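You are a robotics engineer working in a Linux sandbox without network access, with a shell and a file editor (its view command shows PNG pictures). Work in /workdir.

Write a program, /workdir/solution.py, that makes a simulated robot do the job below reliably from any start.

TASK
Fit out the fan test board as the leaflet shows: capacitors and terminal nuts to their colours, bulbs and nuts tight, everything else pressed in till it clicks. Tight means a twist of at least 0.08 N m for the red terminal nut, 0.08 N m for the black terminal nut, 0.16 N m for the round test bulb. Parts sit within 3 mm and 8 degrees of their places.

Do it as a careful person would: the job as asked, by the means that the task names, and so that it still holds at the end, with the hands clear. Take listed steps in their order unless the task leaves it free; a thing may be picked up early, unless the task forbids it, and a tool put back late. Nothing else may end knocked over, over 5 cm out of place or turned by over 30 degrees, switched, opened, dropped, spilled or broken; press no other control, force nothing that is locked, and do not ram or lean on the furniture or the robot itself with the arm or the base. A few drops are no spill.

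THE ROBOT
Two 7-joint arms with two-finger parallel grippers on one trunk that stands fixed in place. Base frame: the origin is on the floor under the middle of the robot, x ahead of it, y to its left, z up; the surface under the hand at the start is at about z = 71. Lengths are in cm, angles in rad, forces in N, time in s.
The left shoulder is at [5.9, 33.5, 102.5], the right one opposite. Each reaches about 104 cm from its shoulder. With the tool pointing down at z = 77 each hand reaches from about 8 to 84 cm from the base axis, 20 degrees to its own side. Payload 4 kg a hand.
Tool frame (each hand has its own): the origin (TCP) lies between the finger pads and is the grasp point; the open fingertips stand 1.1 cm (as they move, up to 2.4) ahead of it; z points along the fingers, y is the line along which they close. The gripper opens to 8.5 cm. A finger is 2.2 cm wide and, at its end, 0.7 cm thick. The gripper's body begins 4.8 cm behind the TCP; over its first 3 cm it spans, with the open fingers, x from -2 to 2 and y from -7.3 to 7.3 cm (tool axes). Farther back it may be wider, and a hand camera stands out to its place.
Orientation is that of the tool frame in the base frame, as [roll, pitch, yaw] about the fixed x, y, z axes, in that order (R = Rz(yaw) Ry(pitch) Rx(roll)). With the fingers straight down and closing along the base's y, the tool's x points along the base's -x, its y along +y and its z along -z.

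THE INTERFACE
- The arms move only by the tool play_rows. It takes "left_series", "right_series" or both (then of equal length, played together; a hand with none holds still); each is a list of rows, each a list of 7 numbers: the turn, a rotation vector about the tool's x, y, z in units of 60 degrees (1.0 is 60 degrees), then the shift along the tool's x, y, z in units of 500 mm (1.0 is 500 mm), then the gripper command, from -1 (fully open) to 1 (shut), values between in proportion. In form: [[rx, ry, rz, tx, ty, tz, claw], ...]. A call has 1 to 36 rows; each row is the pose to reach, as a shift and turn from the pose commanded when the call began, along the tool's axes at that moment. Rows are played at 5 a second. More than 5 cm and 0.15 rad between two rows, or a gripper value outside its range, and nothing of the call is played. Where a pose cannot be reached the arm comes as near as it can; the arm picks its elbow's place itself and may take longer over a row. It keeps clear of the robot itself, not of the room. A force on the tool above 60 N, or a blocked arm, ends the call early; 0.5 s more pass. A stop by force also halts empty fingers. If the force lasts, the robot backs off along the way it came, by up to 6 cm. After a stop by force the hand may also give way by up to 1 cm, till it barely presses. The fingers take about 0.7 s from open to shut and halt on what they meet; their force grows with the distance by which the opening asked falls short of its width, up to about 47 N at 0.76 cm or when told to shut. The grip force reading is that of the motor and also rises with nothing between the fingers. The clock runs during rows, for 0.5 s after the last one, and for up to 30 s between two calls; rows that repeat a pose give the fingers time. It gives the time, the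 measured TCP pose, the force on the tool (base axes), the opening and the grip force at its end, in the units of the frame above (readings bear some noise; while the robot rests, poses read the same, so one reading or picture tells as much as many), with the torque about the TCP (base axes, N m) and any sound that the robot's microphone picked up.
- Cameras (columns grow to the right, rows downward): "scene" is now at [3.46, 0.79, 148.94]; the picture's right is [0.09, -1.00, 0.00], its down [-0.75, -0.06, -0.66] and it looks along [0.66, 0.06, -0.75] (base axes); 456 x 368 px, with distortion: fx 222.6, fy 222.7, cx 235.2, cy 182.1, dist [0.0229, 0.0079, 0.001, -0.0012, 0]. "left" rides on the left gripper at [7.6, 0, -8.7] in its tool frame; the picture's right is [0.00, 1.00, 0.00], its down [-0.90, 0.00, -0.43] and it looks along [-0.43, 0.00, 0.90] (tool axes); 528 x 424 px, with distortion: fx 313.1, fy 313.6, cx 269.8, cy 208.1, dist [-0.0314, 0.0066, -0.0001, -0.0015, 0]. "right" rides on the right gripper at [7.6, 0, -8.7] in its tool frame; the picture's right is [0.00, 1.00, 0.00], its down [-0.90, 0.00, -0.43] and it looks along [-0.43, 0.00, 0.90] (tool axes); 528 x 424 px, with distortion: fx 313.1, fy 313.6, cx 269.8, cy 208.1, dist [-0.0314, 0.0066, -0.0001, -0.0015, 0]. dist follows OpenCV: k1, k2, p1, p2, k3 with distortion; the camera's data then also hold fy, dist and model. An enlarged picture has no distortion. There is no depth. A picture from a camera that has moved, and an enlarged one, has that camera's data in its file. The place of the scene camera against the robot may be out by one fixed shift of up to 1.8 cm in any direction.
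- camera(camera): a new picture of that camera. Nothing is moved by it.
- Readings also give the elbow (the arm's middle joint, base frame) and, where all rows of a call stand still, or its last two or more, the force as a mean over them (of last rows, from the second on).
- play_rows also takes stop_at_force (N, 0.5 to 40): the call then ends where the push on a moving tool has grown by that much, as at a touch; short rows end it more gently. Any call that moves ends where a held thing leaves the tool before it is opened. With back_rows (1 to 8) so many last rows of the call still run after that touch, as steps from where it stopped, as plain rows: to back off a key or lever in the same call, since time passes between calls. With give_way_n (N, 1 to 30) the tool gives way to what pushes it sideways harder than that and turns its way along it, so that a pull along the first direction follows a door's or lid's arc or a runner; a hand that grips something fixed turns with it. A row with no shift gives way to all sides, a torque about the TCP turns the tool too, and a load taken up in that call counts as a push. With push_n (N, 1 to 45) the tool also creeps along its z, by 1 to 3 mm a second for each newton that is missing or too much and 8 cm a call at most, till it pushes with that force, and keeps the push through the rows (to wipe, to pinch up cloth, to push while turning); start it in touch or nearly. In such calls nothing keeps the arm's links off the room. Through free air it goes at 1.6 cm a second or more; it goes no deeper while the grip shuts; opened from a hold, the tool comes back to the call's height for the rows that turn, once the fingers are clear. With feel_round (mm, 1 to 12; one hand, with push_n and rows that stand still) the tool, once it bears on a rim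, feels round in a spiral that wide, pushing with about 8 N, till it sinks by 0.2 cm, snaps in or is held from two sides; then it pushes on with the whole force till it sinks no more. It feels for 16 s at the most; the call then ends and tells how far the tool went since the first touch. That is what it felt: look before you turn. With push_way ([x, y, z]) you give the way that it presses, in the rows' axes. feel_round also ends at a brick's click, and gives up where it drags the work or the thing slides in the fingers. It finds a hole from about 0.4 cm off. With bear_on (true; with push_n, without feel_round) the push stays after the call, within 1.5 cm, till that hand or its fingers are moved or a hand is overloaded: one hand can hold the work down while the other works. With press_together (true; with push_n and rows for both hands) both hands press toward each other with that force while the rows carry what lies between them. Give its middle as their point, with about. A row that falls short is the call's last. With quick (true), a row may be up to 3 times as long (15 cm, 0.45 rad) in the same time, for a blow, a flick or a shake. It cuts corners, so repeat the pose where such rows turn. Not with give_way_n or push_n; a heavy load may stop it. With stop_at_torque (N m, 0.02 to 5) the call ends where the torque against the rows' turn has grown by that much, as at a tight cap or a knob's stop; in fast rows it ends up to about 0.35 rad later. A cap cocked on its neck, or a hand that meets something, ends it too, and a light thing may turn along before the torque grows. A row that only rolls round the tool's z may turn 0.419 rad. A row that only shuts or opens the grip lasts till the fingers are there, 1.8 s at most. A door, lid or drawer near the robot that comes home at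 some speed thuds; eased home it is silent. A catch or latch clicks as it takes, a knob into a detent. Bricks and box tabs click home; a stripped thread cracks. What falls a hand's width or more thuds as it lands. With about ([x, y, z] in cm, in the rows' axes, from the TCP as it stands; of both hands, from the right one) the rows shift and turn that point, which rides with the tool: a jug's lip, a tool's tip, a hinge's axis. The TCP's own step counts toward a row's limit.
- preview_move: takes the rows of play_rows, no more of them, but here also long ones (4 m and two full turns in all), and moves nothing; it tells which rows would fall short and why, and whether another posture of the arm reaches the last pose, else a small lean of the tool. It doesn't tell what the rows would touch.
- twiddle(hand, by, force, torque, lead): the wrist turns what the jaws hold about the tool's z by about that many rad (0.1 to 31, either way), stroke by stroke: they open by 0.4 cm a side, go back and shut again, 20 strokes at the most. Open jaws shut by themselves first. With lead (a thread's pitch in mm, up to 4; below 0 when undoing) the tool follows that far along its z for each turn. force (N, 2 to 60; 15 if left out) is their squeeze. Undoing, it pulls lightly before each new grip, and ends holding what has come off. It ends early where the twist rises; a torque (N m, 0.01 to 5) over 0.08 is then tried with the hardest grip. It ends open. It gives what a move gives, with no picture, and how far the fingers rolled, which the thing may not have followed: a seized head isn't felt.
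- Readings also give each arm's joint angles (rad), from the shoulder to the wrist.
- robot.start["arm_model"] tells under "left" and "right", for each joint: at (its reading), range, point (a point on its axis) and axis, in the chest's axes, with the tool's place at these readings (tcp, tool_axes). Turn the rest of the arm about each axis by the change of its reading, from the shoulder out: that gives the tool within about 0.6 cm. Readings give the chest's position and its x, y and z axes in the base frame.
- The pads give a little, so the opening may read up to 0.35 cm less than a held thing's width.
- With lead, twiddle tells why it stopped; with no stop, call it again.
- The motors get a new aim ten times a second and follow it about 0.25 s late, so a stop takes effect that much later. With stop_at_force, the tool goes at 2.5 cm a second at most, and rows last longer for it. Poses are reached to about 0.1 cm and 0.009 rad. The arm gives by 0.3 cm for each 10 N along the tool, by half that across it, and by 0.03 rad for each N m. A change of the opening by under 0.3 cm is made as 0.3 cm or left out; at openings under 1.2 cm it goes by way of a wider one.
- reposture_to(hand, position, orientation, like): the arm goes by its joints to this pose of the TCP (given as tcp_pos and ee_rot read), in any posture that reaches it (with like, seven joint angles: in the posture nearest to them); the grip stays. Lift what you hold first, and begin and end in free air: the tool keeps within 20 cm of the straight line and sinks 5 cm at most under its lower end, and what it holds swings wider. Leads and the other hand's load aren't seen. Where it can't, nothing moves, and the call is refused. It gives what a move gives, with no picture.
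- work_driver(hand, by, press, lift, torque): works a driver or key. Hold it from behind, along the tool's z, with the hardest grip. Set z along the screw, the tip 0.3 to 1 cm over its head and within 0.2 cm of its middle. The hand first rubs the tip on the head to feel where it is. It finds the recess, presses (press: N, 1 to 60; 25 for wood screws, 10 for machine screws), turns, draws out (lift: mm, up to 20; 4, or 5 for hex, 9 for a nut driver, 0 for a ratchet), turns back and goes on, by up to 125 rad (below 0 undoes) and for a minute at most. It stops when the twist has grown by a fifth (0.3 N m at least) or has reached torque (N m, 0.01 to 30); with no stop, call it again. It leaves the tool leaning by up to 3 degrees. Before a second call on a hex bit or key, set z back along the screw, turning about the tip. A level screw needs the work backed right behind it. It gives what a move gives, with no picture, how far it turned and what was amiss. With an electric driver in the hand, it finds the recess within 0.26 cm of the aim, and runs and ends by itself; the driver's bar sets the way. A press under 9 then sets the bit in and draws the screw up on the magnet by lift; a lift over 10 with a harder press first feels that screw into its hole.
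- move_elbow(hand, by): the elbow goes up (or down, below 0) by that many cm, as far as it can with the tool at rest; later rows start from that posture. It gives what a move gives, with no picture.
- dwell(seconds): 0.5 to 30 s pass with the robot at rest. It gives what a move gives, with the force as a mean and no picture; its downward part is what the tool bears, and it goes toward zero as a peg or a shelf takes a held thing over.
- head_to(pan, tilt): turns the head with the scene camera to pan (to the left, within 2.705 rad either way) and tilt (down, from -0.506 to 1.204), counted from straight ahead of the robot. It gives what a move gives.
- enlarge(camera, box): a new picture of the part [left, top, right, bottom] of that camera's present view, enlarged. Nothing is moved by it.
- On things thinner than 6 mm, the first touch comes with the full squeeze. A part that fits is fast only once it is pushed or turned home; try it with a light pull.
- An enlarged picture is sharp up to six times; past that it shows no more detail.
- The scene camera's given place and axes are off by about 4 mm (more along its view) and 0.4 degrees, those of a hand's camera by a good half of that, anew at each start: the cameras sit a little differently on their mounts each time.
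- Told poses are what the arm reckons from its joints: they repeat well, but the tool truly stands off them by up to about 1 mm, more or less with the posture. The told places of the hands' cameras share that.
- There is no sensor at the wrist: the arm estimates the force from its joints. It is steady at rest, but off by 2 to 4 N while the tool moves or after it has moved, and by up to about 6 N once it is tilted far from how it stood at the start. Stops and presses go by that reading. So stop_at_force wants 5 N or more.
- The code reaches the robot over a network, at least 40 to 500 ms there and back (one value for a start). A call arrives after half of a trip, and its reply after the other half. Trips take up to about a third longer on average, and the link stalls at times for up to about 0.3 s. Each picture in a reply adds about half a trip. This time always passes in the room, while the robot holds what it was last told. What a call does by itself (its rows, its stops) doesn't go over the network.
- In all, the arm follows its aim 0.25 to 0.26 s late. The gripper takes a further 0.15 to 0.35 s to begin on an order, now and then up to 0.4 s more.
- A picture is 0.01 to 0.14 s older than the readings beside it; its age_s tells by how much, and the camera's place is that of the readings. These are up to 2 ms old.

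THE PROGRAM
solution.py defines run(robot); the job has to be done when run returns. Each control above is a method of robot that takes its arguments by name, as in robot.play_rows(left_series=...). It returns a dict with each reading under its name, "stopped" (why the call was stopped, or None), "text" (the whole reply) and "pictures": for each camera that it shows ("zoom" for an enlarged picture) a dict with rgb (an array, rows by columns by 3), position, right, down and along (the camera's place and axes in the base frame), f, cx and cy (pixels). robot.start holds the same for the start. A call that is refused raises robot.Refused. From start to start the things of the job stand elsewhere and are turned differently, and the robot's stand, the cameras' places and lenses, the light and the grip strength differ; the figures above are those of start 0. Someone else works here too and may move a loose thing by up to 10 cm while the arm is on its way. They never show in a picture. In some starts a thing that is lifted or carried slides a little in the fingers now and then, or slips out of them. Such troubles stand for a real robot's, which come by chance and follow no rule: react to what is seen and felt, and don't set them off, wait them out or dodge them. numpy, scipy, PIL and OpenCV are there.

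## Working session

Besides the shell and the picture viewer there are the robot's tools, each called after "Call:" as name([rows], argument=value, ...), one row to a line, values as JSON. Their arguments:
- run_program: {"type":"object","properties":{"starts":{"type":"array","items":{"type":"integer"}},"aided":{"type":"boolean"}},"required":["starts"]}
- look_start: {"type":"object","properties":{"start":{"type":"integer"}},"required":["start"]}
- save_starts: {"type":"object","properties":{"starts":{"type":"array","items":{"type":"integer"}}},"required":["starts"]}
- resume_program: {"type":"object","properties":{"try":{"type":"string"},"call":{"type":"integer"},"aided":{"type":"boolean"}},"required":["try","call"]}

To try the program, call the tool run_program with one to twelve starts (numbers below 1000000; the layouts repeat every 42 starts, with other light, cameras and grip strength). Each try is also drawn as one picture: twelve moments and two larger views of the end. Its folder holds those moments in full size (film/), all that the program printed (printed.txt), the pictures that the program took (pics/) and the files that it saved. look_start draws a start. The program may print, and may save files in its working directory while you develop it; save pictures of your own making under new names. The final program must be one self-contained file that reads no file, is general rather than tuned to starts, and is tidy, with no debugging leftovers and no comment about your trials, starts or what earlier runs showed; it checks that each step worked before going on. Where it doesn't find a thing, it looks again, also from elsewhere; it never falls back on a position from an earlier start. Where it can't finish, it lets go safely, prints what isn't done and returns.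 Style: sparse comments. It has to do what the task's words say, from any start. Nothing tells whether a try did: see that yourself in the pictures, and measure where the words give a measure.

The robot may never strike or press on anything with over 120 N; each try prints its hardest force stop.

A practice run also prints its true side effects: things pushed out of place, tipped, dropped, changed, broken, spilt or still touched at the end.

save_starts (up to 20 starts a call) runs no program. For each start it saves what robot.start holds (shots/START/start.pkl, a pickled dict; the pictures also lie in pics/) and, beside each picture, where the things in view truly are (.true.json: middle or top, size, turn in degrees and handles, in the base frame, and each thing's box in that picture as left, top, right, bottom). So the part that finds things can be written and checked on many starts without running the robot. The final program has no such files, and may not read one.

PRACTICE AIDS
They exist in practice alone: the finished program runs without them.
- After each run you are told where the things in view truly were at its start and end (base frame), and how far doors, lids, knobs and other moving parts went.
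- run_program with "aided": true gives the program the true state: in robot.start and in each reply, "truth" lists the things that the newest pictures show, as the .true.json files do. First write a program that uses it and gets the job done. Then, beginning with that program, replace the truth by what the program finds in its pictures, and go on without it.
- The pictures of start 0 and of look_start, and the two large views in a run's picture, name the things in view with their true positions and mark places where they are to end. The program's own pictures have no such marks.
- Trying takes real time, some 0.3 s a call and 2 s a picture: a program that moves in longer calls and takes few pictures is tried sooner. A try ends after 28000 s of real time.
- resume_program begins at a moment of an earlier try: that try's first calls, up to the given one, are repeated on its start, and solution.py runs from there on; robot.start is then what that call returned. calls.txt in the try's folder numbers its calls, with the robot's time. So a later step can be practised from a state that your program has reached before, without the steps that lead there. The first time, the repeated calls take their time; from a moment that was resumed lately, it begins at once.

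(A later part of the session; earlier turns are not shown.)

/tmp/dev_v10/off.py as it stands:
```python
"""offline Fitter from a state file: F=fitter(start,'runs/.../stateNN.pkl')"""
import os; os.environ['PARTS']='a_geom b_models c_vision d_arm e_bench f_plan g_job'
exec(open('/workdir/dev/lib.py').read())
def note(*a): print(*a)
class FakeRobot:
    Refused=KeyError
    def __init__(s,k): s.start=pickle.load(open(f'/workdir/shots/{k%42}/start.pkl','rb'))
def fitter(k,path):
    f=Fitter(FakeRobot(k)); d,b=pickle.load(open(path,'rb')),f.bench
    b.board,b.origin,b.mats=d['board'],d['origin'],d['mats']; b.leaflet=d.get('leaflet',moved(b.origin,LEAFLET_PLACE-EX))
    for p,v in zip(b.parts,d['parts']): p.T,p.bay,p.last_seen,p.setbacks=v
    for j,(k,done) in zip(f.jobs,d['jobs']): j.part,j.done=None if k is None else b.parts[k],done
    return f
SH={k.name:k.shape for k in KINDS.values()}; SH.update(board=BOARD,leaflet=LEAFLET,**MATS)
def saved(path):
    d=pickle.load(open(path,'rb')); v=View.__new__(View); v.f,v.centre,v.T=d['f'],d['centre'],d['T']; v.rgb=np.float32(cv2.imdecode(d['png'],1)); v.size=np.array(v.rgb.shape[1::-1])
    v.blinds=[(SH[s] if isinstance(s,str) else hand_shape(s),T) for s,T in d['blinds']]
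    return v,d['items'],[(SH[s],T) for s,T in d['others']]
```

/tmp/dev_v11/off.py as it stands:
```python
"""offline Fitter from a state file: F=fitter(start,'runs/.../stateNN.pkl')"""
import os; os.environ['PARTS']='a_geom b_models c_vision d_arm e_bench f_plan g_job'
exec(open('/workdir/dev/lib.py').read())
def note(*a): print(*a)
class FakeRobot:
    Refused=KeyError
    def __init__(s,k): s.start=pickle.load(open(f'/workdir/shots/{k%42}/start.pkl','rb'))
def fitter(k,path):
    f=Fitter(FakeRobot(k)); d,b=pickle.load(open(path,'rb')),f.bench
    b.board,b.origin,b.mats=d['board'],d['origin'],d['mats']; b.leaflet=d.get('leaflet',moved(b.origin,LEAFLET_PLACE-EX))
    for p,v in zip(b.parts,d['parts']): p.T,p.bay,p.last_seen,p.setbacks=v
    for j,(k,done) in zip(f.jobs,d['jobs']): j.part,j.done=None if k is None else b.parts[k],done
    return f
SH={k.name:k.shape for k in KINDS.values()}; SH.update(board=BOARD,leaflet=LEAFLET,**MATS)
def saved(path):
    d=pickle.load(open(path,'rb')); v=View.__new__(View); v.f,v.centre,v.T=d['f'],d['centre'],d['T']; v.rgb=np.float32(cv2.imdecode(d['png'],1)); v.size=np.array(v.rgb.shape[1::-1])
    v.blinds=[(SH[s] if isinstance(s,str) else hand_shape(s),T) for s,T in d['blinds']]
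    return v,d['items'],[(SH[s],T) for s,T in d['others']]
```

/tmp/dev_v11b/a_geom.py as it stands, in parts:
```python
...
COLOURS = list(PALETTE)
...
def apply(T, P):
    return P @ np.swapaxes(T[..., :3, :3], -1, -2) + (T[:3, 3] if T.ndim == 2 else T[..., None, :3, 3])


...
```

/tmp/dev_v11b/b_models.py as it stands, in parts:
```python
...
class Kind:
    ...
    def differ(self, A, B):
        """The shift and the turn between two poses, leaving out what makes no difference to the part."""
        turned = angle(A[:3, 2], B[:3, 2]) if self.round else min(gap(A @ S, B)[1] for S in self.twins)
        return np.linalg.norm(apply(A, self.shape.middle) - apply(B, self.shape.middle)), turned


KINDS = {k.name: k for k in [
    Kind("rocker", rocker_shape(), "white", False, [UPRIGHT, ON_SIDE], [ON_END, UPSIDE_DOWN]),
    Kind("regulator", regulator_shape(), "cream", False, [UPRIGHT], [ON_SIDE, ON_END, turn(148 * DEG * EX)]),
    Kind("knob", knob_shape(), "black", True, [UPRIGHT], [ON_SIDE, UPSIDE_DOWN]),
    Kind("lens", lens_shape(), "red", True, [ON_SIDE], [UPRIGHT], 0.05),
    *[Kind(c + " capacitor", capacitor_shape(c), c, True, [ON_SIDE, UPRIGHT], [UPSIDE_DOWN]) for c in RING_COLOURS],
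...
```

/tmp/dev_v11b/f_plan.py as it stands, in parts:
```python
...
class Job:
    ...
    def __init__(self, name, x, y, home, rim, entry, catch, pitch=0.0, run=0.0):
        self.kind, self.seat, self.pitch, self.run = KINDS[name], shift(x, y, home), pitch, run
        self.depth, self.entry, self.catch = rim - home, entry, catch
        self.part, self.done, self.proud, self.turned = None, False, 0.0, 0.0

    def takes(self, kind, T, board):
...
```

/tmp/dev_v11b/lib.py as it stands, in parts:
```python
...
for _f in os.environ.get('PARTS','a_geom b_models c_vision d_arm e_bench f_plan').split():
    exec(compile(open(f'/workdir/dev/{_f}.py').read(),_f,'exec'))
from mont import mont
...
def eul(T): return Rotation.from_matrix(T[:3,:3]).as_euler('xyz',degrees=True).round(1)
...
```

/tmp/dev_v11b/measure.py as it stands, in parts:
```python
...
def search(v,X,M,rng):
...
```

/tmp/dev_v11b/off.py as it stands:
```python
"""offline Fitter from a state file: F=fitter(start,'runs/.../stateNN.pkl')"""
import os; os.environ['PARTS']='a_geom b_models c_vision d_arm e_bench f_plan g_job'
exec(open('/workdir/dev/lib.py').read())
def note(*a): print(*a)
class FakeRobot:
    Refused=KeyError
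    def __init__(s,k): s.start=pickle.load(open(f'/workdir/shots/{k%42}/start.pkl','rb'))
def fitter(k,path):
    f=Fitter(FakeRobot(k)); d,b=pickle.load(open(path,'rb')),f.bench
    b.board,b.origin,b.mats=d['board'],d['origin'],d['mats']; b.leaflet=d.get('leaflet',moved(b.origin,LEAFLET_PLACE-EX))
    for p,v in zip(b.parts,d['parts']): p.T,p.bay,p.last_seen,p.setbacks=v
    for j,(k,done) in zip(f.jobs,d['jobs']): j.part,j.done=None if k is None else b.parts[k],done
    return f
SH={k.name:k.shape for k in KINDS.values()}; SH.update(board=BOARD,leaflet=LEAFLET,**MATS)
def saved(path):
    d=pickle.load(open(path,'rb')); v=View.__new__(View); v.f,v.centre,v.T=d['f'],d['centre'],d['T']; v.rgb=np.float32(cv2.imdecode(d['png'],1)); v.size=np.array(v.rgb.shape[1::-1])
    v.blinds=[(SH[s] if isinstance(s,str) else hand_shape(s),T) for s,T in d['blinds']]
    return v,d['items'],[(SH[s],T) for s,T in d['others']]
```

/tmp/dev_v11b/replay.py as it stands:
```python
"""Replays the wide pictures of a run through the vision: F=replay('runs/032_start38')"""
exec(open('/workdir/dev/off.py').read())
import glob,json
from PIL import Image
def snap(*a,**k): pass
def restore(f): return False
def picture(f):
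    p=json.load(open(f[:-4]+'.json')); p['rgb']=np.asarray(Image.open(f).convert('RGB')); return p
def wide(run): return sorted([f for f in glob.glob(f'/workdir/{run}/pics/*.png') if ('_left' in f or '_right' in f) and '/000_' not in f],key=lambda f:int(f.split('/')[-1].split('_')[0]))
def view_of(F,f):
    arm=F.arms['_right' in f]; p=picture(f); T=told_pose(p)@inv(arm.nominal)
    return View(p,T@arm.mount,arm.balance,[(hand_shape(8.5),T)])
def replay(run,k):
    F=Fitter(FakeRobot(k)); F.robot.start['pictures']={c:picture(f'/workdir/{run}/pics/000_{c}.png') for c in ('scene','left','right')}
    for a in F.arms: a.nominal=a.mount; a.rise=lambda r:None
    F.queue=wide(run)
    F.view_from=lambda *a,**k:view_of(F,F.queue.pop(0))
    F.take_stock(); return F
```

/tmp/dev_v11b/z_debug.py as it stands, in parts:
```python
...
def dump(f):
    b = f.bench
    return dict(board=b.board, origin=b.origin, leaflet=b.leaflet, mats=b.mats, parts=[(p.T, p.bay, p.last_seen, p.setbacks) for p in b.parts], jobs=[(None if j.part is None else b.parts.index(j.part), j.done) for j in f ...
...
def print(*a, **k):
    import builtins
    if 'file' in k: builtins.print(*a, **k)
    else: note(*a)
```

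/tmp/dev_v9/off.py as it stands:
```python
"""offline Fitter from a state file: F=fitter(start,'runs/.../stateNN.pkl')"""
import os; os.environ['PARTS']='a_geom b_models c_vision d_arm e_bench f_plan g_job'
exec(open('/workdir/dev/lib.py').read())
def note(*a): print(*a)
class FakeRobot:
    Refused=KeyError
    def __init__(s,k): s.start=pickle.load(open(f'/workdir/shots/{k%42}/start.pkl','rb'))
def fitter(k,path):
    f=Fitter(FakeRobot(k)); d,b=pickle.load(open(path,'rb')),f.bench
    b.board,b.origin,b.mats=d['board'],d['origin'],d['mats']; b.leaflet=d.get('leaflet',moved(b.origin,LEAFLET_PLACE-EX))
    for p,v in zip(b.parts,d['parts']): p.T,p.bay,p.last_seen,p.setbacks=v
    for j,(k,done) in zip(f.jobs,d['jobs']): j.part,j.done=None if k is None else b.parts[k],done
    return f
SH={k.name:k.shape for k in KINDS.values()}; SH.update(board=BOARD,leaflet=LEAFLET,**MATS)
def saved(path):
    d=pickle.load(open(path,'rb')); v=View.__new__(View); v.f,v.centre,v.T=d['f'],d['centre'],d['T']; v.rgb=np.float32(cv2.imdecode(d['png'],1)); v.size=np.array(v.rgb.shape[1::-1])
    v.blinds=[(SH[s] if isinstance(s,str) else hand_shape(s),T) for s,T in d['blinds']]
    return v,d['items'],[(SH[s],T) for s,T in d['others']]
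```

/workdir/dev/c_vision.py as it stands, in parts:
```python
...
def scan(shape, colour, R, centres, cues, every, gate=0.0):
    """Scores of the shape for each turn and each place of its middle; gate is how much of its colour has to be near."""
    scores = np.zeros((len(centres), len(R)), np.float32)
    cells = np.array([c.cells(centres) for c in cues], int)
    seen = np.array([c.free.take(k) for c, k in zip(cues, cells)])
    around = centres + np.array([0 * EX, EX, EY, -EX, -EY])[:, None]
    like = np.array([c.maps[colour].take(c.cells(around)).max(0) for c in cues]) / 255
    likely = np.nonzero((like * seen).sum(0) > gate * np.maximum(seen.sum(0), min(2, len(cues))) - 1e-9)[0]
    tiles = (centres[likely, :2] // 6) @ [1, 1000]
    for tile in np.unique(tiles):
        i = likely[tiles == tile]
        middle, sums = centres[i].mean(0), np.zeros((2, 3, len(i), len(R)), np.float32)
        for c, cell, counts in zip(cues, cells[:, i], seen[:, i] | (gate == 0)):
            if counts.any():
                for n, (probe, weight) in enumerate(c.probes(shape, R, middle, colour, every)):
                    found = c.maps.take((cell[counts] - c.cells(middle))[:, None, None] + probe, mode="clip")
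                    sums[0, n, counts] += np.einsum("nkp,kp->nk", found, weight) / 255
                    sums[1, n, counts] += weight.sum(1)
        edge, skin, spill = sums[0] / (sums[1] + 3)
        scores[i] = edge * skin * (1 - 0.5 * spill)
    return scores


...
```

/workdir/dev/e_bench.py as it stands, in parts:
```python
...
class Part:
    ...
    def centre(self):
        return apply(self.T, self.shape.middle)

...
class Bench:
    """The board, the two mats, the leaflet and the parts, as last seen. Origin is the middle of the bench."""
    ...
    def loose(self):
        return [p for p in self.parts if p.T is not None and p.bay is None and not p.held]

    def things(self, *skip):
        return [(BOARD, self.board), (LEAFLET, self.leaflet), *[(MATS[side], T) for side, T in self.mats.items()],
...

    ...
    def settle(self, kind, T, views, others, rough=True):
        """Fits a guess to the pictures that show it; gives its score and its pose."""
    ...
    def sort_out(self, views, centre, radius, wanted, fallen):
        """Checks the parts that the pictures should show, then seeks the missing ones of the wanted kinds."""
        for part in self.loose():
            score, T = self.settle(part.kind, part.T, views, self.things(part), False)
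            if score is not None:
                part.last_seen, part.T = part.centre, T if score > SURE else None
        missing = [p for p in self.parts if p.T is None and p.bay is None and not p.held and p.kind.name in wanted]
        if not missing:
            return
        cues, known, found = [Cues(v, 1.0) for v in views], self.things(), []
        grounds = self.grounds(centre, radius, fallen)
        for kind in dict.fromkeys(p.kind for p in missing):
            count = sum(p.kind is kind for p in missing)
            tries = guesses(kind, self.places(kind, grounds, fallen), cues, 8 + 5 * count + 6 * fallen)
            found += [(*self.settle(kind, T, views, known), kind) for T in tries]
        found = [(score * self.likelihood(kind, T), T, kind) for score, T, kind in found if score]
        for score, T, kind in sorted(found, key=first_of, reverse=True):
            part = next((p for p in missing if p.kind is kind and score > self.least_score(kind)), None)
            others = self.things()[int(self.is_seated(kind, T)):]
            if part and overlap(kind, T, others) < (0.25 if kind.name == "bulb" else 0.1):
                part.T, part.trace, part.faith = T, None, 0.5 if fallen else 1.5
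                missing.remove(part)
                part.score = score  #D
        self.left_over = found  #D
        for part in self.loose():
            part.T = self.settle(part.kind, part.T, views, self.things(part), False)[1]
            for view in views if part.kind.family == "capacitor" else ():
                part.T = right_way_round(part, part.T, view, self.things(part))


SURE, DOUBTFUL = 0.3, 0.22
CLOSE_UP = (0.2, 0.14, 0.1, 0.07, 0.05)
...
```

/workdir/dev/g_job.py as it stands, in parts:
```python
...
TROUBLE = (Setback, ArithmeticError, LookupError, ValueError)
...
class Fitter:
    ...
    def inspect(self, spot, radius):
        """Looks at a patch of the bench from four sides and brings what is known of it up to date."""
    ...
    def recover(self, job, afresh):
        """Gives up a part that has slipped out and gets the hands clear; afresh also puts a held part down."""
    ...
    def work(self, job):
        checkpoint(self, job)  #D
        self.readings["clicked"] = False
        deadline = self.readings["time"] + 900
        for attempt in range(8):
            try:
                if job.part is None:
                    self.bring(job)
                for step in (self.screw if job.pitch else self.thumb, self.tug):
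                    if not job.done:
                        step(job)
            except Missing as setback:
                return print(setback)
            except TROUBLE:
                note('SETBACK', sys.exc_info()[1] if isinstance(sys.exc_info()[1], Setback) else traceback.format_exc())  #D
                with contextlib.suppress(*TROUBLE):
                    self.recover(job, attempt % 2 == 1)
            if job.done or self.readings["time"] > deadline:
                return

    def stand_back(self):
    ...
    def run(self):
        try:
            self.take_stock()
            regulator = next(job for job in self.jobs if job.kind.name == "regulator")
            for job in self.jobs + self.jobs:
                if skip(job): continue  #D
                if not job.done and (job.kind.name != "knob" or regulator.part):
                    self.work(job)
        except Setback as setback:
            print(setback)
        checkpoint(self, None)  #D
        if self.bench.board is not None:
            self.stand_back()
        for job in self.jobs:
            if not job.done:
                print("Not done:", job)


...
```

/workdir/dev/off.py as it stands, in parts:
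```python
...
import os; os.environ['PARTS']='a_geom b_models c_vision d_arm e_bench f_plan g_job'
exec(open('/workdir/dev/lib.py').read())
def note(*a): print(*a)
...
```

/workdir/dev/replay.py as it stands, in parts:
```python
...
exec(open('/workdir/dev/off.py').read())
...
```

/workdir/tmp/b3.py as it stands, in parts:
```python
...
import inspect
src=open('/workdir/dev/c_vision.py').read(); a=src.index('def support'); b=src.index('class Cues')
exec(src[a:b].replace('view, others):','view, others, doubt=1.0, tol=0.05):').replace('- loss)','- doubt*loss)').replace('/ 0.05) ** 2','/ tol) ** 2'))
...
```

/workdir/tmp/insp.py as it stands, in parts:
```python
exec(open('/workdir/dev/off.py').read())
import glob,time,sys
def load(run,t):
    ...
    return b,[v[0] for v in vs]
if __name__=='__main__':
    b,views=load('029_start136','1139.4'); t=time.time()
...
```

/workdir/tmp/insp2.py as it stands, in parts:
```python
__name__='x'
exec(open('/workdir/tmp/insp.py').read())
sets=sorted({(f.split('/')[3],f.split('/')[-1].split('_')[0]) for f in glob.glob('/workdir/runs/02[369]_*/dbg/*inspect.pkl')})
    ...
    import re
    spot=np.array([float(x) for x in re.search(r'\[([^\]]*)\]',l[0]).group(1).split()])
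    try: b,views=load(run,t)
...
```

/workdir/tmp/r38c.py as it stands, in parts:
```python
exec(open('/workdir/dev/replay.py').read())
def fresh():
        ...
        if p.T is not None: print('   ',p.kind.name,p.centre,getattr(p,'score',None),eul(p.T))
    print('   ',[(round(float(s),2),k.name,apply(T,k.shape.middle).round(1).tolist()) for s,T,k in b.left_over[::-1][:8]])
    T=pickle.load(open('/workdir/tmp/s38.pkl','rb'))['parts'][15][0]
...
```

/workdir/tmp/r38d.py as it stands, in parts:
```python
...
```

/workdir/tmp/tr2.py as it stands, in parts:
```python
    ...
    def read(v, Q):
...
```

```bash
cd /workdir; python3 - <<'E'
def sub(f,a,b):
    s=open(f).read(); assert s.count(a)==1,(f,a,s.count(a)); open(f,'w').write(s.replace(a,b))
sub('dev/g_job.py','''            except Missing as setback:
                return print(setback)
            except TROUBLE:
                note('SETBACK', sys.exc_info()[1] if isinstance(sys.exc_info()[1], Setback) else traceback.format_exc())  #D
                with contextlib.suppress(*TROUBLE):
                    self.recover(job, attempt % 2 == 1)
            if job.done or self.readings["time"] > deadline:
                return
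''','''            except TROUBLE as trouble:
                note('SETBACK', trouble if isinstance(trouble, Setback) else traceback.format_exc())  #D
                job.trouble = trouble
                with contextlib.suppress(*TROUBLE):
                    self.recover(job, attempt % 2 == 1)
                if isinstance(trouble, Missing):
                    return
            if job.done or self.readings["time"] > deadline:
                return
''')
sub('dev/g_job.py','''            for job in self.jobs + self.jobs:
''','''            twice_each = [job for job in self.jobs for _ in range(2)]
            for job in twice_each + self.jobs:  # only what fails twice is put off till the end
''')
sub('dev/g_job.py','''                print("Not done:", job)
''','''                print("Not done:", job, f"({job.trouble})" if job.trouble else "")
''')
sub('dev/f_plan.py','''        self.part, self.done, self.proud, self.turned = None, False, 0.0, 0.0
''','''        self.part, self.done, self.proud, self.turned, self.trouble = None, False, 0.0, 0.0, None
''')
sub('dev/c_vision.py','''    """Scores of the shape for each turn and each place of its middle; gate is how much of its colour has to be near."""
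''','''    """Scores of the shape for each place of its middle and each turn; gate skips places with too little colour."""
''')
E
sed -i 's/b.left_over\[::-1\]\[:8\]/sorted(b.left_over,key=first_of)[::-1][:5]/' tmp/r38c.py; python3 tmp/r38c.py; python3 tmp/r38d.py
cat > tmp/refind.py <<'E'
"""refind.py DEVDIR OUT shard: takes each loose part out of each saved inspection and seeks it again"""
import sys
src=open('/workdir/dev/lib.py').read().replace("/workdir/dev/{_f}",sys.argv[1]+"/{_f}")
off=open('/workdir/dev/off.py').read().replace("exec(open('/workdir/dev/lib.py').read())","exec(src)")
_argv=sys.argv; exec(off)
exec(open('/workdir/tmp/insp.py').read().split('\n',1)[1].split("if __name__")[0])
import re
cases=[]
for d in sorted(glob.glob('/workdir/runs/0[23][0-9]_*/dbg')):
    run=d.split('/')[-2]
    if run<'026': continue
    for l in open(d[:-3]+'log.txt'):
        if ' inspect [' in l:
            t=f"{float(l.split()[0]):06.1f}"
            if len(glob.glob(f'{d}/{t}_*inspect.pkl'))==4: cases.append((run,t,np.array([float(x) for x in re.search(r'\[([^\]]*)\]',l).group(1).split()])))
out=[]
for run,t,spot in cases:
    b,views=load(run,t); b.parts=[p for p in b.parts if p.T is not None]
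    near=[p for p in b.loose() if np.abs(p.centre-spot)[:2].max()<12]
    near=sorted(near,key=lambda p:(p.kind.colour!=COLOURS.index('black'),hash(round(float(p.centre[0])*100))%7))[:3]
    if not near: continue
    was=[(p.kind,p.T) for p in near]
    for p in near: p.T=None; p.handled=True
    t0=time.time(); b.sort_out(views,spot,13,KINDS,True); dt=time.time()-t0
    for kind,T in was:
        got=[p for p in near if p.kind is kind and p.T is not None]
        best=min(got,key=lambda p:kind.differ(T,p.T)[0]) if got else None
        out.append((run,t,kind.name,apply(T,kind.shape.middle).round(1).tolist(),None if best is None else np.round(kind.differ(T,best.T),2).tolist(),None if best is None else round(float(best.score),2),dt))
    pickle.dump(out,open(_argv[2],'wb'))
print(len(cases),len(out))
E
(python3 tmp/refind.py /tmp/dev_v11b tmp/rf_old.pkl > tmp/o1.txt 2>&1 &) ; python3 tmp/refind.py /workdir/dev tmp/rf_new.pkl > tmp/o2.txt 2>&1; tail -3 tmp/o1.txt tmp/o2.txt
```

```text
  board moved [ 0.04 -0.16  0.  ] [-0. -0. -0.]
inspect [44.55 -0.86 71.  ] missing []
t 4.314241647720337
    knob [39.1  -1.41 71.95] 0.49670316339095355 [-0.4  0.1  0. ]
    link [39.43 11.25 71.75] 0.32198449086330616 [ 89.7   1.9 108.4]
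    [(0.5, 'knob', [39.1, -1.4, 72.0]), (0.32, 'link', [39.4, 11.3, 71.7]), (0.28, 'knob', [40.1, 11.4, 72.3]), (0.27, 'knob', [40.0, 11.4, 72.3]), (0.25, 'link', [40.6, 11.6, 71.8])]
    true link 0.31316256892592537
  mat left 0.7250393227524689 0 [0. 0.]
inspect [44.55 18.14 71.  ] missing ['knob']
t 4.49417781829834
    link [39.31 11.41 71.65] 0.29330938887430985 [ 94.6  -0.9 107.9]
    [(0.29, 'link', [39.3, 11.4, 71.6]), (0.26, 'knob', [37.5, 23.8, 72.7]), (0.25, 'knob', [39.9, 11.7, 72.1]), (0.24, 'knob', [40.0, 11.7, 72.1]), (0.24, 'knob', [37.3, 23.8, 72.8])]
    true link 0.2932382725266742
  mat left 0.7037698119180513 0 [0. 0.]
inspect [62.55 18.14 71.  ] missing ['knob']
t 4.096031427383423
    link [60.02 18.48 71.2 ] 0.24066714365021108 [88.6 -1.1  0.3]
    [(0.26, 'knob', [50.5, 8.0, 76.3]), (0.24, 'link', [60.0, 18.5, 71.3]), (0.23, 'knob', [50.6, 12.2, 76.2]), (0.13, 'knob', [59.7, 17.8, 72.4]), (0.13, 'link', [56.5, 15.3, 72.7])]
    true link 0.32547557576606434
  board moved [ 0.04 -0.18 -0.01] [-0. -0. -0.]
inspect [62.55 -0.86 71.  ] missing ['knob', 'link']
t 4.019333124160767
    [(0.33, 'link', [50.0, 12.2, 76.2]), (0.28, 'knob', [50.6, 7.6, 76.5]), (0.26, 'knob', [50.6, 3.5, 76.5]), (0.26, 'knob', [50.6, 11.9, 76.3]), (0.23, 'link', [50.2, 11.3, 77.2])]
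    true link 0.28217187358056184
771 link rank [0] true scan 0.186 top [0.212, 0.12, 0.121, 0.113, 0.108, 0.101, 0.107] 1.6
771 knob rank [0] true scan 0.364 top [0.368, 0.141, 0.119, 0.131, 0.122, 0.123, 0.1] 0.7
789 link rank [0] true scan 0.215 top [0.208, 0.107, 0.109, 0.109, 0.099, 0.116, 0.1] 1.8
789 knob rank [] true scan 0.267 top [0.331, 0.197, 0.131, 0.132, 0.14, 0.13, 0.127] 0.9
1519 link rank [0] true scan 0.214 top [0.208, 0.104, 0.105, 0.093, 0.105, 0.097, 0.095] 1.8
1519 knob rank [0] true scan 0.263 top [0.329, 0.158, 0.136, 0.139, 0.119, 0.103, 0.109] 0.8
1535 link rank [0] true scan 0.209 top [0.202, 0.107, 0.104, 0.112, 0.102, 0.091, 0.096] 1.7
1535 knob rank [0] true scan 0.263 top [0.313, 0.159, 0.14, 0.127, 0.11, 0.098, 0.113] 0.8
258 link rank [] true scan 0.162 top [0.135, 0.108, 0.105, 0.098, 0.104, 0.095, 0.098] 1.6
258 knob rank [0] true scan 0.335 top [0.316, 0.138, 0.132, 0.114, 0.109, 0.095, 0.1] 0.7tail: option used in invalid context -- 3
```

```bash
cd /workdir; sleep 20; cat tmp/o1.txt | tail -n 3; tail -n 3 tmp/o2.txt; pgrep -f refind; python3 - <<'E'
import pickle,numpy as np
a=pickle.load(open('tmp/rf_old.pkl','rb')); b=pickle.load(open('tmp/rf_new.pkl','rb'))
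ok=lambda r:r[4] is not None and r[4][0]<0.7
print(len(a),len(b),sum(map(ok,a)),sum(map(ok,b)),np.mean([r[6] for r in a]),np.mean([r[6] for r in b]))
for x,y in zip(a,b):
    if not(ok(x) and ok(y)) or abs(x[4][1]-y[4][1])>0.4: print(x[:6],'->',y[4:6])
E
```

```text
  FAITH yellow capacitor -1.0753194189445354 -1.5753194189445354
  FAITH yellow capacitor -0.3488061701958385 -0.3488061701958385
232 187
  FAITH yellow capacitor -1.0753194189445354 -1.5753194189445354
  FAITH yellow capacitor -0.3488061701958385 -0.3488061701958385
232 187
187 187 179 180 3.17090170396203 3.4348255644507586
('026_start68', '2280.0', 'bulb', [60.7, 1.9, 77.2], None, None) -> (None, None)
('026_start70', '1433.7', 'link', [57.3, -28.5, 73.3], [1.24, 3.08], 0.28) -> ([1.24, 3.08], 0.28)
('026_start70', '1546.3', 'link', [57.4, -28.1, 73.3], [0.13, 0.07], 0.3) -> ([1.18, 3.03], 0.25)
('026_start70', '1618.1', 'link', [57.9, -28.1, 73.2], [1.21, 3.12], 0.23) -> ([0.01, 0.01], 0.31)
('026_start70', '2476.1', 'link', [58.2, -27.8, 73.1], [2.23, 2.87], 0.34) -> ([2.23, 2.87], 0.34)
('026_start70', '2566.9', 'link', [61.4, -28.1, 73.2], None, None) -> (None, None)
('029_start136', '2541.2', 'fuse', [57.1, 1.8, 73.6], [0.01, 0.0], 0.29) -> ([0.08, 3.04], 0.22)
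('029_start140', '0692.3', 'white capacitor', [79.9, 1.0, 72.0], [7.68, 0.03], 0.38) -> ([7.68, 0.03], 0.38)
('029_start140', '0715.5', 'white capacitor', [79.3, 8.2, 72.0], [15.42, 3.11], 0.41) -> ([15.42, 3.11], 0.41)
('030_start137', '0721.9', 'blue capacitor', [71.1, -29.7, 72.2], [1.61, 1.71], 0.23) -> ([0.08, 0.05], 0.31)
('030_start137', '0721.9', 'green capacitor', [70.0, -34.0, 71.9], [0.12, 3.12], 0.52) -> ([0.08, 0.02], 0.52)
('030_start143', '0530.1', 'regulator', [70.5, 5.6, 76.3], [0.63, 0.88], 0.37) -> ([0.61, 2.32], 0.32)
```

```bash
cd /workdir; cat > tmp/resurvey.py <<'E'
exec(open('/workdir/dev/replay.py').read())
def note(*a): pass
runs=sorted(glob.glob('/workdir/runs/03[012]_start*'))[int(sys.argv[1])::2]
for r in runs:
    k=int(r.split('start')[-1]); run=r.replace('/workdir/',''); t=time.time()
    try: F=replay(run,k)
    except Exception as e: print(run,'ERR',repr(e)); continue
    tr=json.load(open(f'/workdir/shots/{k%42}/pics/000_scene.true.json')); tr=tr if isinstance(tr,list) else tr.get('things',tr)
    errs=[]
    for th in tr:
        n=NAMES.get(th['name'])
        if n: errs.append((min([np.linalg.norm((p.centre-th['middle'])[:2]) for p in F.bench.loose() if p.kind.name==n] or [99]),n))
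    print(run,'missing',[p.kind.name for p in F.bench.parts if p.T is None],'n',len(errs),'worst',np.round(max(errs)[0],2),max(errs)[1],'low',[(p.kind.name,round(float(p.score),2)) for p in F.bench.loose() if p.score<0.36],round(time.time()-t),flush=True)
E
python3 -c "
import json; t=json.load(open('shots/38/pics/000_scene.true.json')); print(type(t), str(t)[:400])"
(python3 tmp/resurvey.py 0 > tmp/o1.txt 2>&1 &) ; timeout 560 python3 tmp/resurvey.py 1 > tmp/o2.txt 2>&1; cat tmp/o1.txt tmp/o2.txt | sort
```

```text
<class 'dict'> {'time_s': 0.0, 'things': [{'name': 'fan test board', 'centre': [55.5, -1.0, 74.7], 'size': [32.0, 22.0, 7.5], 'yaw': -90.0, 'tilt': 0, 'foot_top_z': [71.0, 78.5], 'box': [187, 156, 256, 203]}, {'name': 'white rocker module', 'centre': [56.2, -32.1, 72.9], 'size': [2.2, 4.0, 3.1], 'yaw': 169.0, 'tilt': 90, 'foot_top_z': [71.8, 74.0], 'box': [274, 167, 284, 174]}, {'name': 'white rocker module', 'c
                                                     ~~^^^^^^^^^^
                                                     ~~^^^^^^^^^^
    if n: errs.append((min([np.linalg.norm((p.centre-th['middle'])[:2]) for p in F.bench.loose() if p.kind.name==n] or [99]),n))
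    if n: errs.append((min([np.linalg.norm((p.centre-th['middle'])[:2]) for p in F.bench.loose() if p.kind.name==n] or [99]),n))
  File "/workdir/tmp/resurvey.py", line 12, in <module>
  File "/workdir/tmp/resurvey.py", line 12, in <module>
KeyError: 'middle'
KeyError: 'middle'
Traceback (most recent call last):
Traceback (most recent call last):
```

```bash
cd /workdir; sed -i "s/th\['middle'\]/th['centre']/" tmp/resurvey.py; (python3 tmp/resurvey.py 0 > tmp/o1.txt 2>&1 &) ; python3 tmp/resurvey.py 1 > tmp/o2.txt 2>&1; while pgrep -f "tmp/resurvey.py 0$" >/dev/null; do sleep 3; done; cat tmp/o1.txt tmp/o2.txt | sort
```

```text
Still running in the background as job /tmp/bash_jobs.1000/74fdf48f104d (pid 6338).
```

```bash
cat /tmp/bash_jobs.1000/74fdf48f104d/stdout
```

```text
runs/030_start127 missing [] n 15 worst 0.18 rocker low [] 37
runs/030_start129 missing [] n 15 worst 0.21 link low [] 38
runs/030_start131 missing [] n 15 worst 0.31 rocker low [] 36
runs/030_start133 missing [] n 15 worst 0.26 knob low [('black nut', 0.35)] 36
runs/030_start135 missing [] n 15 worst 0.45 blue capacitor low [('link', 0.36)] 37
runs/030_start136 missing [] n 15 worst 0.16 link low [] 35
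runs/030_start137 missing ['lens'] n 15 worst 99 lens low [('link', 0.33)] 39
runs/030_start139 missing [] n 15 worst 0.39 rocker low [('link', 0.29)] 39
runs/030_start141 missing [] n 15 worst 0.71 white capacitor low [] 36
runs/030_start143 missing [] n 15 worst 0.53 regulator low [] 38
runs/030_start145 missing [] n 15 worst 0.21 rocker low [] 37
runs/030_start182 missing [] n 15 worst 0.23 fuse low [('black nut', 0.3)] 36
runs/031_start133 missing [] n 15 worst 0.23 lens low [('black nut', 0.34)] 36
runs/031_start147 missing [] n 15 worst 0.17 fuse low [] 36
runs/031_start149 missing [] n 15 worst 0.18 link low [('regulator', 0.34)] 36
runs/031_start150 missing [] n 15 worst 0.28 white capacitor low [] 36
runs/031_start151 missing [] n 15 worst 0.14 rocker low [('link', 0.36)] 36
runs/031_start153 missing [] n 15 worst 0.17 link low [] 36
runs/031_start154 missing [] n 15 worst 0.4 white capacitor low [] 38
runs/031_start155 missing [] n 15 worst 0.63 lens low [('link', 0.35)] 36
runs/031_start156 missing [] n 15 worst 0.17 lens low [] 38
runs/031_start157 missing [] n 15 worst 0.22 regulator low [] 35
runs/031_start190 missing [] n 15 worst 0.2 lens low [] 36
runs/031_start196 missing [] n 15 worst 0.27 white capacitor low [] 38
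runs/032_start32 missing [] n 15 worst 0.26 green capacitor low [] 38
runs/032_start33 missing [] n 15 worst 0.24 yellow capacitor low [('link', 0.31)] 36
runs/032_start34 missing [] n 15 worst 0.22 fuse low [] 46
runs/032_start35 missing [] n 15 worst 0.39 yellow capacitor low [('black nut', 0.35)] 46
runs/032_start36 missing [] n 15 worst 0.66 white capacitor low [('rocker', 0.35), ('link', 0.27)] 46
runs/032_start37 missing [] n 15 worst 0.18 yellow capacitor low [] 45
runs/032_start38 missing [] n 15 worst 0.25 knob low [('link', 0.31)] 43
runs/032_start39 missing [] n 15 worst 0.1 rocker low [('rocker', 0.32)] 40
runs/032_start40 missing [] n 15 worst 0.37 green capacitor low [] 46
runs/032_start41 missing [] n 15 worst 0.29 white capacitor low [] 45
```

```bash
cd /workdir; grep -E " found " runs/030_start137/log.txt | cut -c1-420; grep -E "lens" runs/030_start137/log.txt | cut -c1-150 | head; python3 -c "
import json
for t in json.load(open('shots/11/pics/000_scene.true.json'))['things']: print(t['name'],t['centre'],t['tilt'])"; for s in 141 155; do grep -E " found rock" runs/03[01]_start$s/log.txt | cut -c1-420; done
```

```text
   48.1 found rocke[ 49.9 -30.7  72.8]0.64 rocke[ 43.9 -35.4  72.8]0.63 rocke[ 40.  -43.5  72.8]0.61 rocke[ 36.6 -34.   72.8]0.55 regul[ 40.6 -23.8  73.5]0.50 knob[ 49.9 -36.3  72.7]0.61 lens[ 54.7 -30.7  72.5]0.44 white[ 61.9 -35.2  72.9]0.69 yello[ 59.2 -22.2  74.1]0.41 blue [ 71.1 -29.5  71.8]0.51 green[ 70.  -33.8  71.8]0.50
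  112.8 found fuse[51.  22.4 73.7]0.62 fuse[44.  36.7 72.7]0.52 fuse[50.7 30.4 73.7]0.48 link[37.9 39.5 72.4]0.48 link[38.  12.2 71.6]0.32 red n[43.5 20.2 72.5]0.55 black[38.7 17.3 72.5]0.49 bulb[59.6 35.8 75.4]0.66 bulb[43.5 27.2 73.4]0.56
   48.1 found rocke[ 49.9 -30.7  72.8]0.64 rocke[ 43.9 -35.4  72.8]0.63 rocke[ 40.  -43.5  72.8]0.61 rocke[ 36.6 -34.   72.8]0.55 regul[ 40.6 -23.8  7
  520.5 ===== 6 lens at (0.0, 5.0) on the board cpu 54 real 651
  598.2   TOUCH lens -0.81 of 1.0 [-0.04 -0.02]
  600.6   PUSHED lens [ 0.05 -0.01  0.12] 0.37 True [-3.3  3.7 25.8]
fan test board [55.5, -1.0, 74.7] 0
white rocker module [36.6, -34.0, 72.9] 90
white rocker module [49.9, -30.7, 72.9] 90
white rocker module [43.8, -35.4, 72.9] 90
white rocker module [40.0, -43.5, 72.9] 90
cream regulator module [40.6, -23.8, 73.7] 0
black regulator knob [49.9, -36.3, 72.7] 0
red neon lens [54.6, -30.7, 72.6] 90
white test capacitor [61.8, -35.2, 73.0] 90
yellow test capacitor [59.2, -22.2, 74.1] 0
blue test capacitor [70.8, -29.6, 72.2] 90
green test capacitor [69.8, -33.9, 72.2] 90
porcelain fuse carrier [44.0, 36.7, 72.8] 90
porcelain fuse carrier [50.6, 30.4, 73.7] 0
porcelain fuse carrier [50.9, 22.4, 73.7] 0
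black shorting link [38.0, 12.2, 71.7] 90
   40.5 found rocke[ 60.6 -44.2  72.9]0.69 rocke[ 61.7 -49.3  72.9]0.66 rocke[ 68.  -37.8  72.9]0.65 rocke[ 69.1 -26.4  72.9]0.60 regul[ 52.7 -20.   72.8]0.42 knob[ 55.7 -30.8  72.7]0.66 lens[ 70.5 -31.5  72.5]0.49 white[ 84.3 -39.9  72.1]0.59 yello[ 75.5 -37.7  72.9]0.51 blue [ 74.2 -45.8  74.2]0.54 green[ 80.5 -32.1  72.1]0.56
   39.3 found rocke[ 47.  -55.5  72.5]0.83 rocke[ 56.1 -38.5  73.3]0.63 rocke[ 46.6 -43.3  72.9]0.61 rocke[ 56.1 -32.3  73.3]0.56 regul[ 48.4 -37.5  73.6]0.54 knob[ 52.8 -48.9  72.8]0.72 lens[ 46.3 -27.6  71.8]0.45 white[ 80.  -40.4  72.2]0.64 yello[ 74.2 -41.7  72.1]0.43 blue [ 70.1 -40.2  72.1]0.58 green[ 75.7 -30.4  72.1]0.63
```

```bash
cd /workdir; cat > tmp/l137.py <<'E'
import sys
src=open('/workdir/dev/lib.py').read().replace("/workdir/dev/{_f}",sys.argv[1]+"/{_f}")
off=open('/workdir/dev/off.py').read().replace("exec(open('/workdir/dev/lib.py').read())","exec(src)")
exec(open('/workdir/dev/replay.py').read().replace("exec(open('/workdir/dev/off.py').read())","exec(off)"))
_g=guesses
def guesses(kind,places,cues,most):
    G=_g(kind,places,cues,most)
    if kind.name=='lens':
        for T in G: print('   ',apply(T,kind.shape.middle).round(1),eul(T),round(float(scan(kind.shape,kind.colour,T[None,:3,:3],apply(T,kind.shape.middle)[None],cues,3,0)[0,0]),3))
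    return G
_so=Bench.sort_out
def so(self,*a):
    _so(self,*a); print([(round(float(s),2),apply(T,k.shape.middle).round(1).tolist()) for s,T,k in sorted(self.left_over,key=first_of)[::-1] if k.name=='lens'])
Bench.sort_out=so
F=replay('runs/030_start137',137)
E
(python3 tmp/l137.py /tmp/dev_v11b > tmp/o1.txt 2>&1 &); python3 tmp/l137.py /workdir/dev > tmp/o2.txt 2>&1; sleep 3; cut -c1-330 tmp/o1.txt; echo; cut -c1-330 tmp/o2.txt
```

```text
board 0.2802024194026666 [55.8  -1.66 75.51] [(0.28, -1), (0.13, -1), (0.13, -2), (0.12, 180), (0.09, -1), (0.08, 78), (0.06, 88)]
origin [55.5  -1.91 75.5 ] leaflet 0.5816707619759264 [20.99 -3.42]
calib right [ 0.2   0.14 -0.1 ] [ 0.03 -0.04 -0.2 ] [55.47 -1.   75.5 ] [0.  0.  0.1] 0.5038638618061567
mat [ 49.17 -31.46  71.61] [(0.58, 0), (0.52, -180), (0.26, 180), (0.25, 0), (0.24, -90), (0.23, 90), (0.08, -85)] origin [55.47 -0.96 75.5 ]
    [ 54.7 -30.7  72.4] [90.  0. 48.] 0.314
    [ 55.  -31.2  72.4] [  90.    0. -144.] 0.166
    [ 54.7 -31.2  72.4] [ 90.   0. 144.] 0.168
    [ 55.2 -30.7  72.4] [ 90.   0. -48.] 0.164
    [ 54.7 -30.5  72.4] [90.  0.  0.] 0.134
    [ 54.5 -31.   72.4] [90.  0. 96.] 0.133
    [ 55.2 -31.   72.4] [ 90.   0. -96.] 0.124
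[(0.33, [54.6, -30.7, 72.5]), (0.21, [55.0, -31.1, 72.4]), (0.2, [55.1, -31.0, 72.4]), (0.17, [54.5, -31.1, 72.5]), (0.17, [55.1, -30.5, 72.5])]
found rocke[ 49.9 -30.6  72.8]0.66 rocke[ 43.8 -35.3  72.8]0.66 rocke[ 40.  -43.5  72.8]0.64 rocke[ 36.6 -34.   72.9]0.59 regul[ 40.6 -23.8  73.6]0.51 knob[ 49.9 -36.3  72.7]0.64 lens[ 54.6 -30.6  72.5]0.45 white[ 61.8 -35.1  73. ]0.75 yello[ 59.2 -22.2  74.1]0.43 blue [ 70.9 -29.5  71.9]0.52 green[ 69.9 -33.8  71.9]0.51
calib left [ 0.07  0.06 -0.78] [ 0.16 -0.04 -0.  ] [55.49 -0.89 75.5 ] [-0.  0.  0.] 0.6188760355741154
mat [50.1  30.53 71.6 ] [(0.46, 2), (0.3, -178), (0.15, 2), (0.15, -88), (0.11, 92), (0.07, 179), (0.05, -88)] origin [55.49 -0.89 75.5 ]
[]
found fuse[50.9 22.5 73.7]0.63 fuse[43.9 36.8 72.7]0.53 fuse[50.6 30.5 73.7]0.48 link[37.9 39.6 72.4]0.48 link[38.  12.3 71.6]0.33 red n[43.5 20.3 72.5]0.57 black[38.6 17.4 72.5]0.47 bulb[59.5 35.9 75.3]0.67 bulb[43.4 27.3 73.4]0.58

board 0.2802024194026666 [55.8  -1.66 75.51] [(0.28, -1), (0.13, -1), (0.13, -2), (0.12, 180), (0.09, -1), (0.08, 78), (0.06, 88)]
origin [55.5  -1.91 75.5 ] leaflet 0.5816707619759264 [20.99 -3.42]
calib right [ 0.2   0.14 -0.1 ] [ 0.03 -0.04 -0.2 ] [55.47 -1.   75.5 ] [0.  0.  0.1] 0.5038638618061567
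mat [ 49.17 -31.46  71.61] [(0.58, 0), (0.52, -180), (0.26, 180), (0.25, 0), (0.24, -90), (0.23, 90), (0.08, -85)] origin [55.47 -0.96 75.5 ]
    [ 54.7 -30.7  72.4] [90.  0. 48.] 0.314
    [ 54.7 -31.2  72.4] [ 90.   0. 144.] 0.168
    [ 55.2 -31.2  72.4] [  90.    0. -132.] 0.166
    [ 55.2 -30.7  72.4] [ 90.   0. -48.] 0.164
    [ 54.5 -31.   72.4] [90.  0. 96.] 0.133
    [ 55.  -30.5  72.4] [90.  0.  0.] 0.132
    [ 53.5 -30.7  72.4] [ 90.   0. -36.] 0.066
    [ 54.5 -29.5  72.4] [ 90.   0. 144.] 0.052
    [ 53.2 -30.5  72.4] [ 90.   0. -84.] 0.042
[(0.45, [54.6, -30.6, 72.5]), (0.45, [54.6, -30.6, 72.5]), (0.33, [54.6, -30.7, 72.5]), (0.21, [55.0, -31.0, 72.4]), (0.17, [54.5, -31.1, 72.5]), (0.17, [55.1, -30.5, 72.5]), (0.08, [54.6, -29.5, 72.5]), (0.07, [53.5, -30.7, 72.5]), (0.07, [53.3, -30.5, 72.5])]
found rocke[ 49.9 -30.6  72.8]0.66 rocke[ 43.8 -35.3  72.8]0.66 rocke[ 40.  -43.5  72.8]0.64 rocke[ 36.6 -34.   72.9]0.59 regul[ 40.6 -23.8  73.6]0.51 knob[ 49.9 -36.3  72.7]0.64 lens[ 54.6 -30.6  72.5]0.45 white[ 61.8 -35.1  73. ]0.75 yello[ 59.2 -22.2  74.1]0.43 blue [ 70.9 -29.5  71.9]0.52 green[ 69.9 -33.8  71.9]0.51
calib left [ 0.07  0.06 -0.78] [ 0.16 -0.04 -0.  ] [55.49 -0.89 75.5 ] [-0.  0.  0.] 0.6188760355741154
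mat [50.1  30.53 71.6 ] [(0.46, 2), (0.3, -178), (0.15, 2), (0.15, -88), (0.11, 92), (0.07, 179), (0.05, -88)] origin [55.49 -0.89 75.5 ]
[]
found fuse[50.9 22.5 73.7]0.63 fuse[43.9 36.8 72.7]0.53 fuse[50.6 30.5 73.7]0.48 link[37.9 39.6 72.4]0.48 link[38.  12.3 71.6]0.33 red n[43.5 20.3 72.5]0.57 black[38.6 17.4 72.5]0.47 bulb[59.5 35.9 75.3]0.67 bulb[43.4 27.3 73.4]0.58
```

```bash
cd /workdir; python3 - <<'E'
s=open('tmp/l137.py').read().split("_g=guesses")[0]+'''
def note(*a): pass
_s=Bench.settle
def st(self,kind,T,views,others,rough=True):
    r=_s(self,kind,T,views,others,rough)
    if not rough and kind.name=='lens': print('recheck lens',r[0])
    return r
Bench.settle=st
F=replay('runs/030_start137',137); print('missing',[p.kind.name for p in F.bench.parts if p.T is None])
'''
open('tmp/l137b.py','w').write(s)
E
(python3 tmp/l137b.py /tmp/dev_v11b > tmp/o1.txt 2>&1 &); python3 tmp/l137b.py /workdir/dev > tmp/o2.txt 2>&1; sleep 3; cat tmp/o1.txt; echo; cat tmp/o2.txt; grep -n -A3 "===== 6" runs/030_start137/log.txt | cut -c1-150; grep -h " inspect " runs/03[01]_*/log.txt | cut -c1-130 | grep -v "missing \[\]"
```

```text
recheck lens 0.45463061297383317
recheck lens 0.2337551005942784
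missing ['lens']

recheck lens 0.45615247436205947
recheck lens 0.23091597555694496
missing ['lens']
101:  520.5 ===== 6 lens at (0.0, 5.0) on the board cpu 54 real 651
102-  535.0   mat right 0.71 0 [0. 0.]
103-  535.0 inspect [ 62.54 -38.98  70.99] missing []
104-  535.0  > pick right 5.8 w 1.2 (array([ 53.7, -29.8,  74.5]), 'tilt', 11) 0.5
  577.4 inspect [ 45.88 -35.75  71.03] missing ['lens']
  373.6 inspect [ 68.45 -21.68  70.99] missing ['link']
  556.8 inspect [ 60.4  -22.29  71.  ] missing ['link']
```

```bash
cd /workdir; python3 - <<'E'
def sub(f,a,b):
    s=open(f).read(); assert s.count(a)==1,(f,a,s.count(a)); open(f,'w').write(s.replace(a,b))
sub('dev/e_bench.py','''            if score is not None:
                part.last_seen, part.T = part.centre, T if score > SURE else None
''','''            is_near = np.abs(part.centre - centre)[:2].max() < radius - 0.5
            if score is not None and (is_near or not GONE < score <= SURE):  # a poor view from afar proves nothing
                part.last_seen, part.T = part.centre, T if score > SURE else None
''')
sub('dev/e_bench.py','SURE, DOUBTFUL = 0.3, 0.22','SURE, DOUBTFUL, GONE = 0.3, 0.22, 0.12')
sub('dev/e_bench.py','''        for part in self.loose():
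            part.T = self.settle(part.kind, part.T, views, self.things(part), False)[1]
            for view in views if part.kind.family == "capacitor" else ():
''','''        for part in self.loose():
            score, T = self.settle(part.kind, part.T, views, self.things(part), False)
            part.T = T if score and score > SURE else part.T
            for view in views if part.kind.family == "capacitor" else ():
''')
E
sed -n 143,180p dev/e_bench.py; (python3 tmp/refind.py /workdir/dev tmp/rf_new.pkl > tmp/o2.txt 2>&1 &); python3 tmp/l137b.py /workdir/dev;  python3 tmp/r38c.py | grep -v "^    \["; while pgrep -f "refind.py /workdir/dev tmp/rf_new.pkl$" >/dev/null; do sleep 3; done;  python3 - <<'E'
import pickle,numpy as np
a=pickle.load(open('tmp/rf_old.pkl','rb')); b=pickle.load(open('tmp/rf_new.pkl','rb'))
ok=lambda r:r[4] is not None and r[4][0]<0.7
print(len(a),len(b),sum(map(ok,a)),sum(map(ok,b)))
for x,y in zip(a,b):
    if not(ok(x) and ok(y)) or abs(x[4][1]-y[4][1])>0.4: print(x[:6],'->',y[4:6])
E
```

```text
                note('  mat', side, score, found[0], (found[1] - T)[:2, 3])  #D
                if found[0] > max(0.25, score + 0.08):
                    self.mats[side] = found[1]

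    def sort_out(self, views, centre, radius, wanted, fallen):
        """Checks the parts that the pictures should show, then seeks the missing ones of the wanted kinds."""
        for part in self.loose():
            score, T = self.settle(part.kind, part.T, views, self.things(part), False)
            is_near = np.abs(part.centre - centre)[:2].max() < radius - 0.5
            if score is not None and (is_near or not GONE < score <= SURE):  # a poor view from afar proves nothing
                part.last_seen, part.T = part.centre, T if score > SURE else None
        missing = [p for p in self.parts if p.T is None and p.bay is None and not p.held and p.kind.name in wanted]
        if not missing:
            return
        cues, known, found = [Cues(v, 1.0) for v in views], self.things(), []
        grounds = self.grounds(centre, radius, fallen)
        for kind in dict.fromkeys(p.kind for p in missing):
            count = sum(p.kind is kind for p in missing)
            tries = guesses(kind, self.places(kind, grounds, fallen), cues, 8 + 5 * count + 6 * fallen)
            found += [(*self.settle(kind, T, views, known), kind) for T in tries]
        found = [(score * self.likelihood(kind, T), T, kind) for score, T, kind in found if score]
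        for score, T, kind in sorted(found, key=first_of, reverse=True):
            part = next((p for p in missing if p.kind is kind and score > self.least_score(kind)), None)
            others = self.things()[int(self.is_seated(kind, T)):]
            if part and overlap(kind, T, others) < (0.25 if kind.name == "bulb" else 0.1):
                part.T, part.trace, part.faith = T, None, 0.5 if fallen else 1.5
                missing.remove(part)
                part.score = score  #D
        self.left_over = found  #D
        for part in self.loose():
            score, T = self.settle(part.kind, part.T, views, self.things(part), False)
            part.T = T if score and score > SURE else part.T
            for view in views if part.kind.family == "capacitor" else ():
                part.T = right_way_round(part, part.T, view, self.things(part))


SURE, DOUBTFUL, GONE = 0.3, 0.22, 0.12
CLOSE_UP = (0.2, 0.14, 0.1, 0.07, 0.05)
recheck lens 0.45615247436205947
recheck lens 0.23091597555694496
recheck lens 0.23091597555694496
missing []
  board moved [ 0.04 -0.16  0.  ] [-0. -0. -0.]
inspect [44.55 -0.86 71.  ] missing []
t 4.083772420883179
    knob [39.1  -1.41 71.95] 0.49670316339095355 [-0.4  0.1  0. ]
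    link [39.43 11.25 71.75] 0.32198449086330616 [ 89.7   1.9 108.4]
    true link 0.31316256892592537
  mat left 0.7250393227524689 0 [0. 0.]
inspect [44.55 18.14 71.  ] missing ['knob']
t 4.579048156738281
    link [39.33 11.4  71.63] 0.29330938887430985 [ 92.3  -1.  108.6]
    true link 0.2932382725266742
  mat left 0.7037698119180513 0 [0. 0.]
inspect [62.55 18.14 71.  ] missing ['knob']
t 4.449992656707764
    link [60.01 18.47 71.32] 0.24066714365021108 [89.  -0.4  0.5]
    true link 0.32547557576606434
  board moved [ 0.04 -0.18 -0.01] [-0. -0. -0.]
inspect [62.55 -0.86 71.  ] missing ['knob', 'link']
t 4.110288143157959
    true link 0.28217187358056184
187 187 179 180
('026_start68', '2280.0', 'bulb', [60.7, 1.9, 77.2], None, None) -> (None, None)
('026_start70', '1433.7', 'link', [57.3, -28.5, 73.3], [1.24, 3.08], 0.28) -> ([1.24, 3.08], 0.28)
('026_start70', '1546.3', 'link', [57.4, -28.1, 73.3], [0.13, 0.07], 0.3) -> ([1.13, 2.98], 0.25)
('026_start70', '1618.1', 'link', [57.9, -28.1, 73.2], [1.21, 3.12], 0.23) -> ([0.01, 0.01], 0.31)
('026_start70', '2476.1', 'link', [58.2, -27.8, 73.1], [2.23, 2.87], 0.34) -> ([2.23, 2.87], 0.34)
('026_start70', '2566.9', 'link', [61.4, -28.1, 73.2], None, None) -> (None, None)
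('029_start136', '2541.2', 'fuse', [57.1, 1.8, 73.6], [0.01, 0.0], 0.29) -> ([0.08, 3.04], 0.22)
('029_start140', '0692.3', 'white capacitor', [79.9, 1.0, 72.0], [7.68, 0.03], 0.38) -> ([7.68, 0.03], 0.38)
('029_start140', '0715.5', 'white capacitor', [79.3, 8.2, 72.0], [15.42, 3.11], 0.41) -> ([15.42, 3.11], 0.41)
('030_start137', '0721.9', 'blue capacitor', [71.1, -29.7, 72.2], [1.61, 1.71], 0.23) -> ([0.08, 0.05], 0.31)
('030_start137', '0721.9', 'green capacitor', [70.0, -34.0, 71.9], [0.12, 3.12], 0.52) -> ([0.08, 0.02], 0.52)
('030_start143', '0530.1', 'regulator', [70.5, 5.6, 76.3], [0.63, 0.88], 0.37) -> ([0.61, 2.32], 0.32)
```

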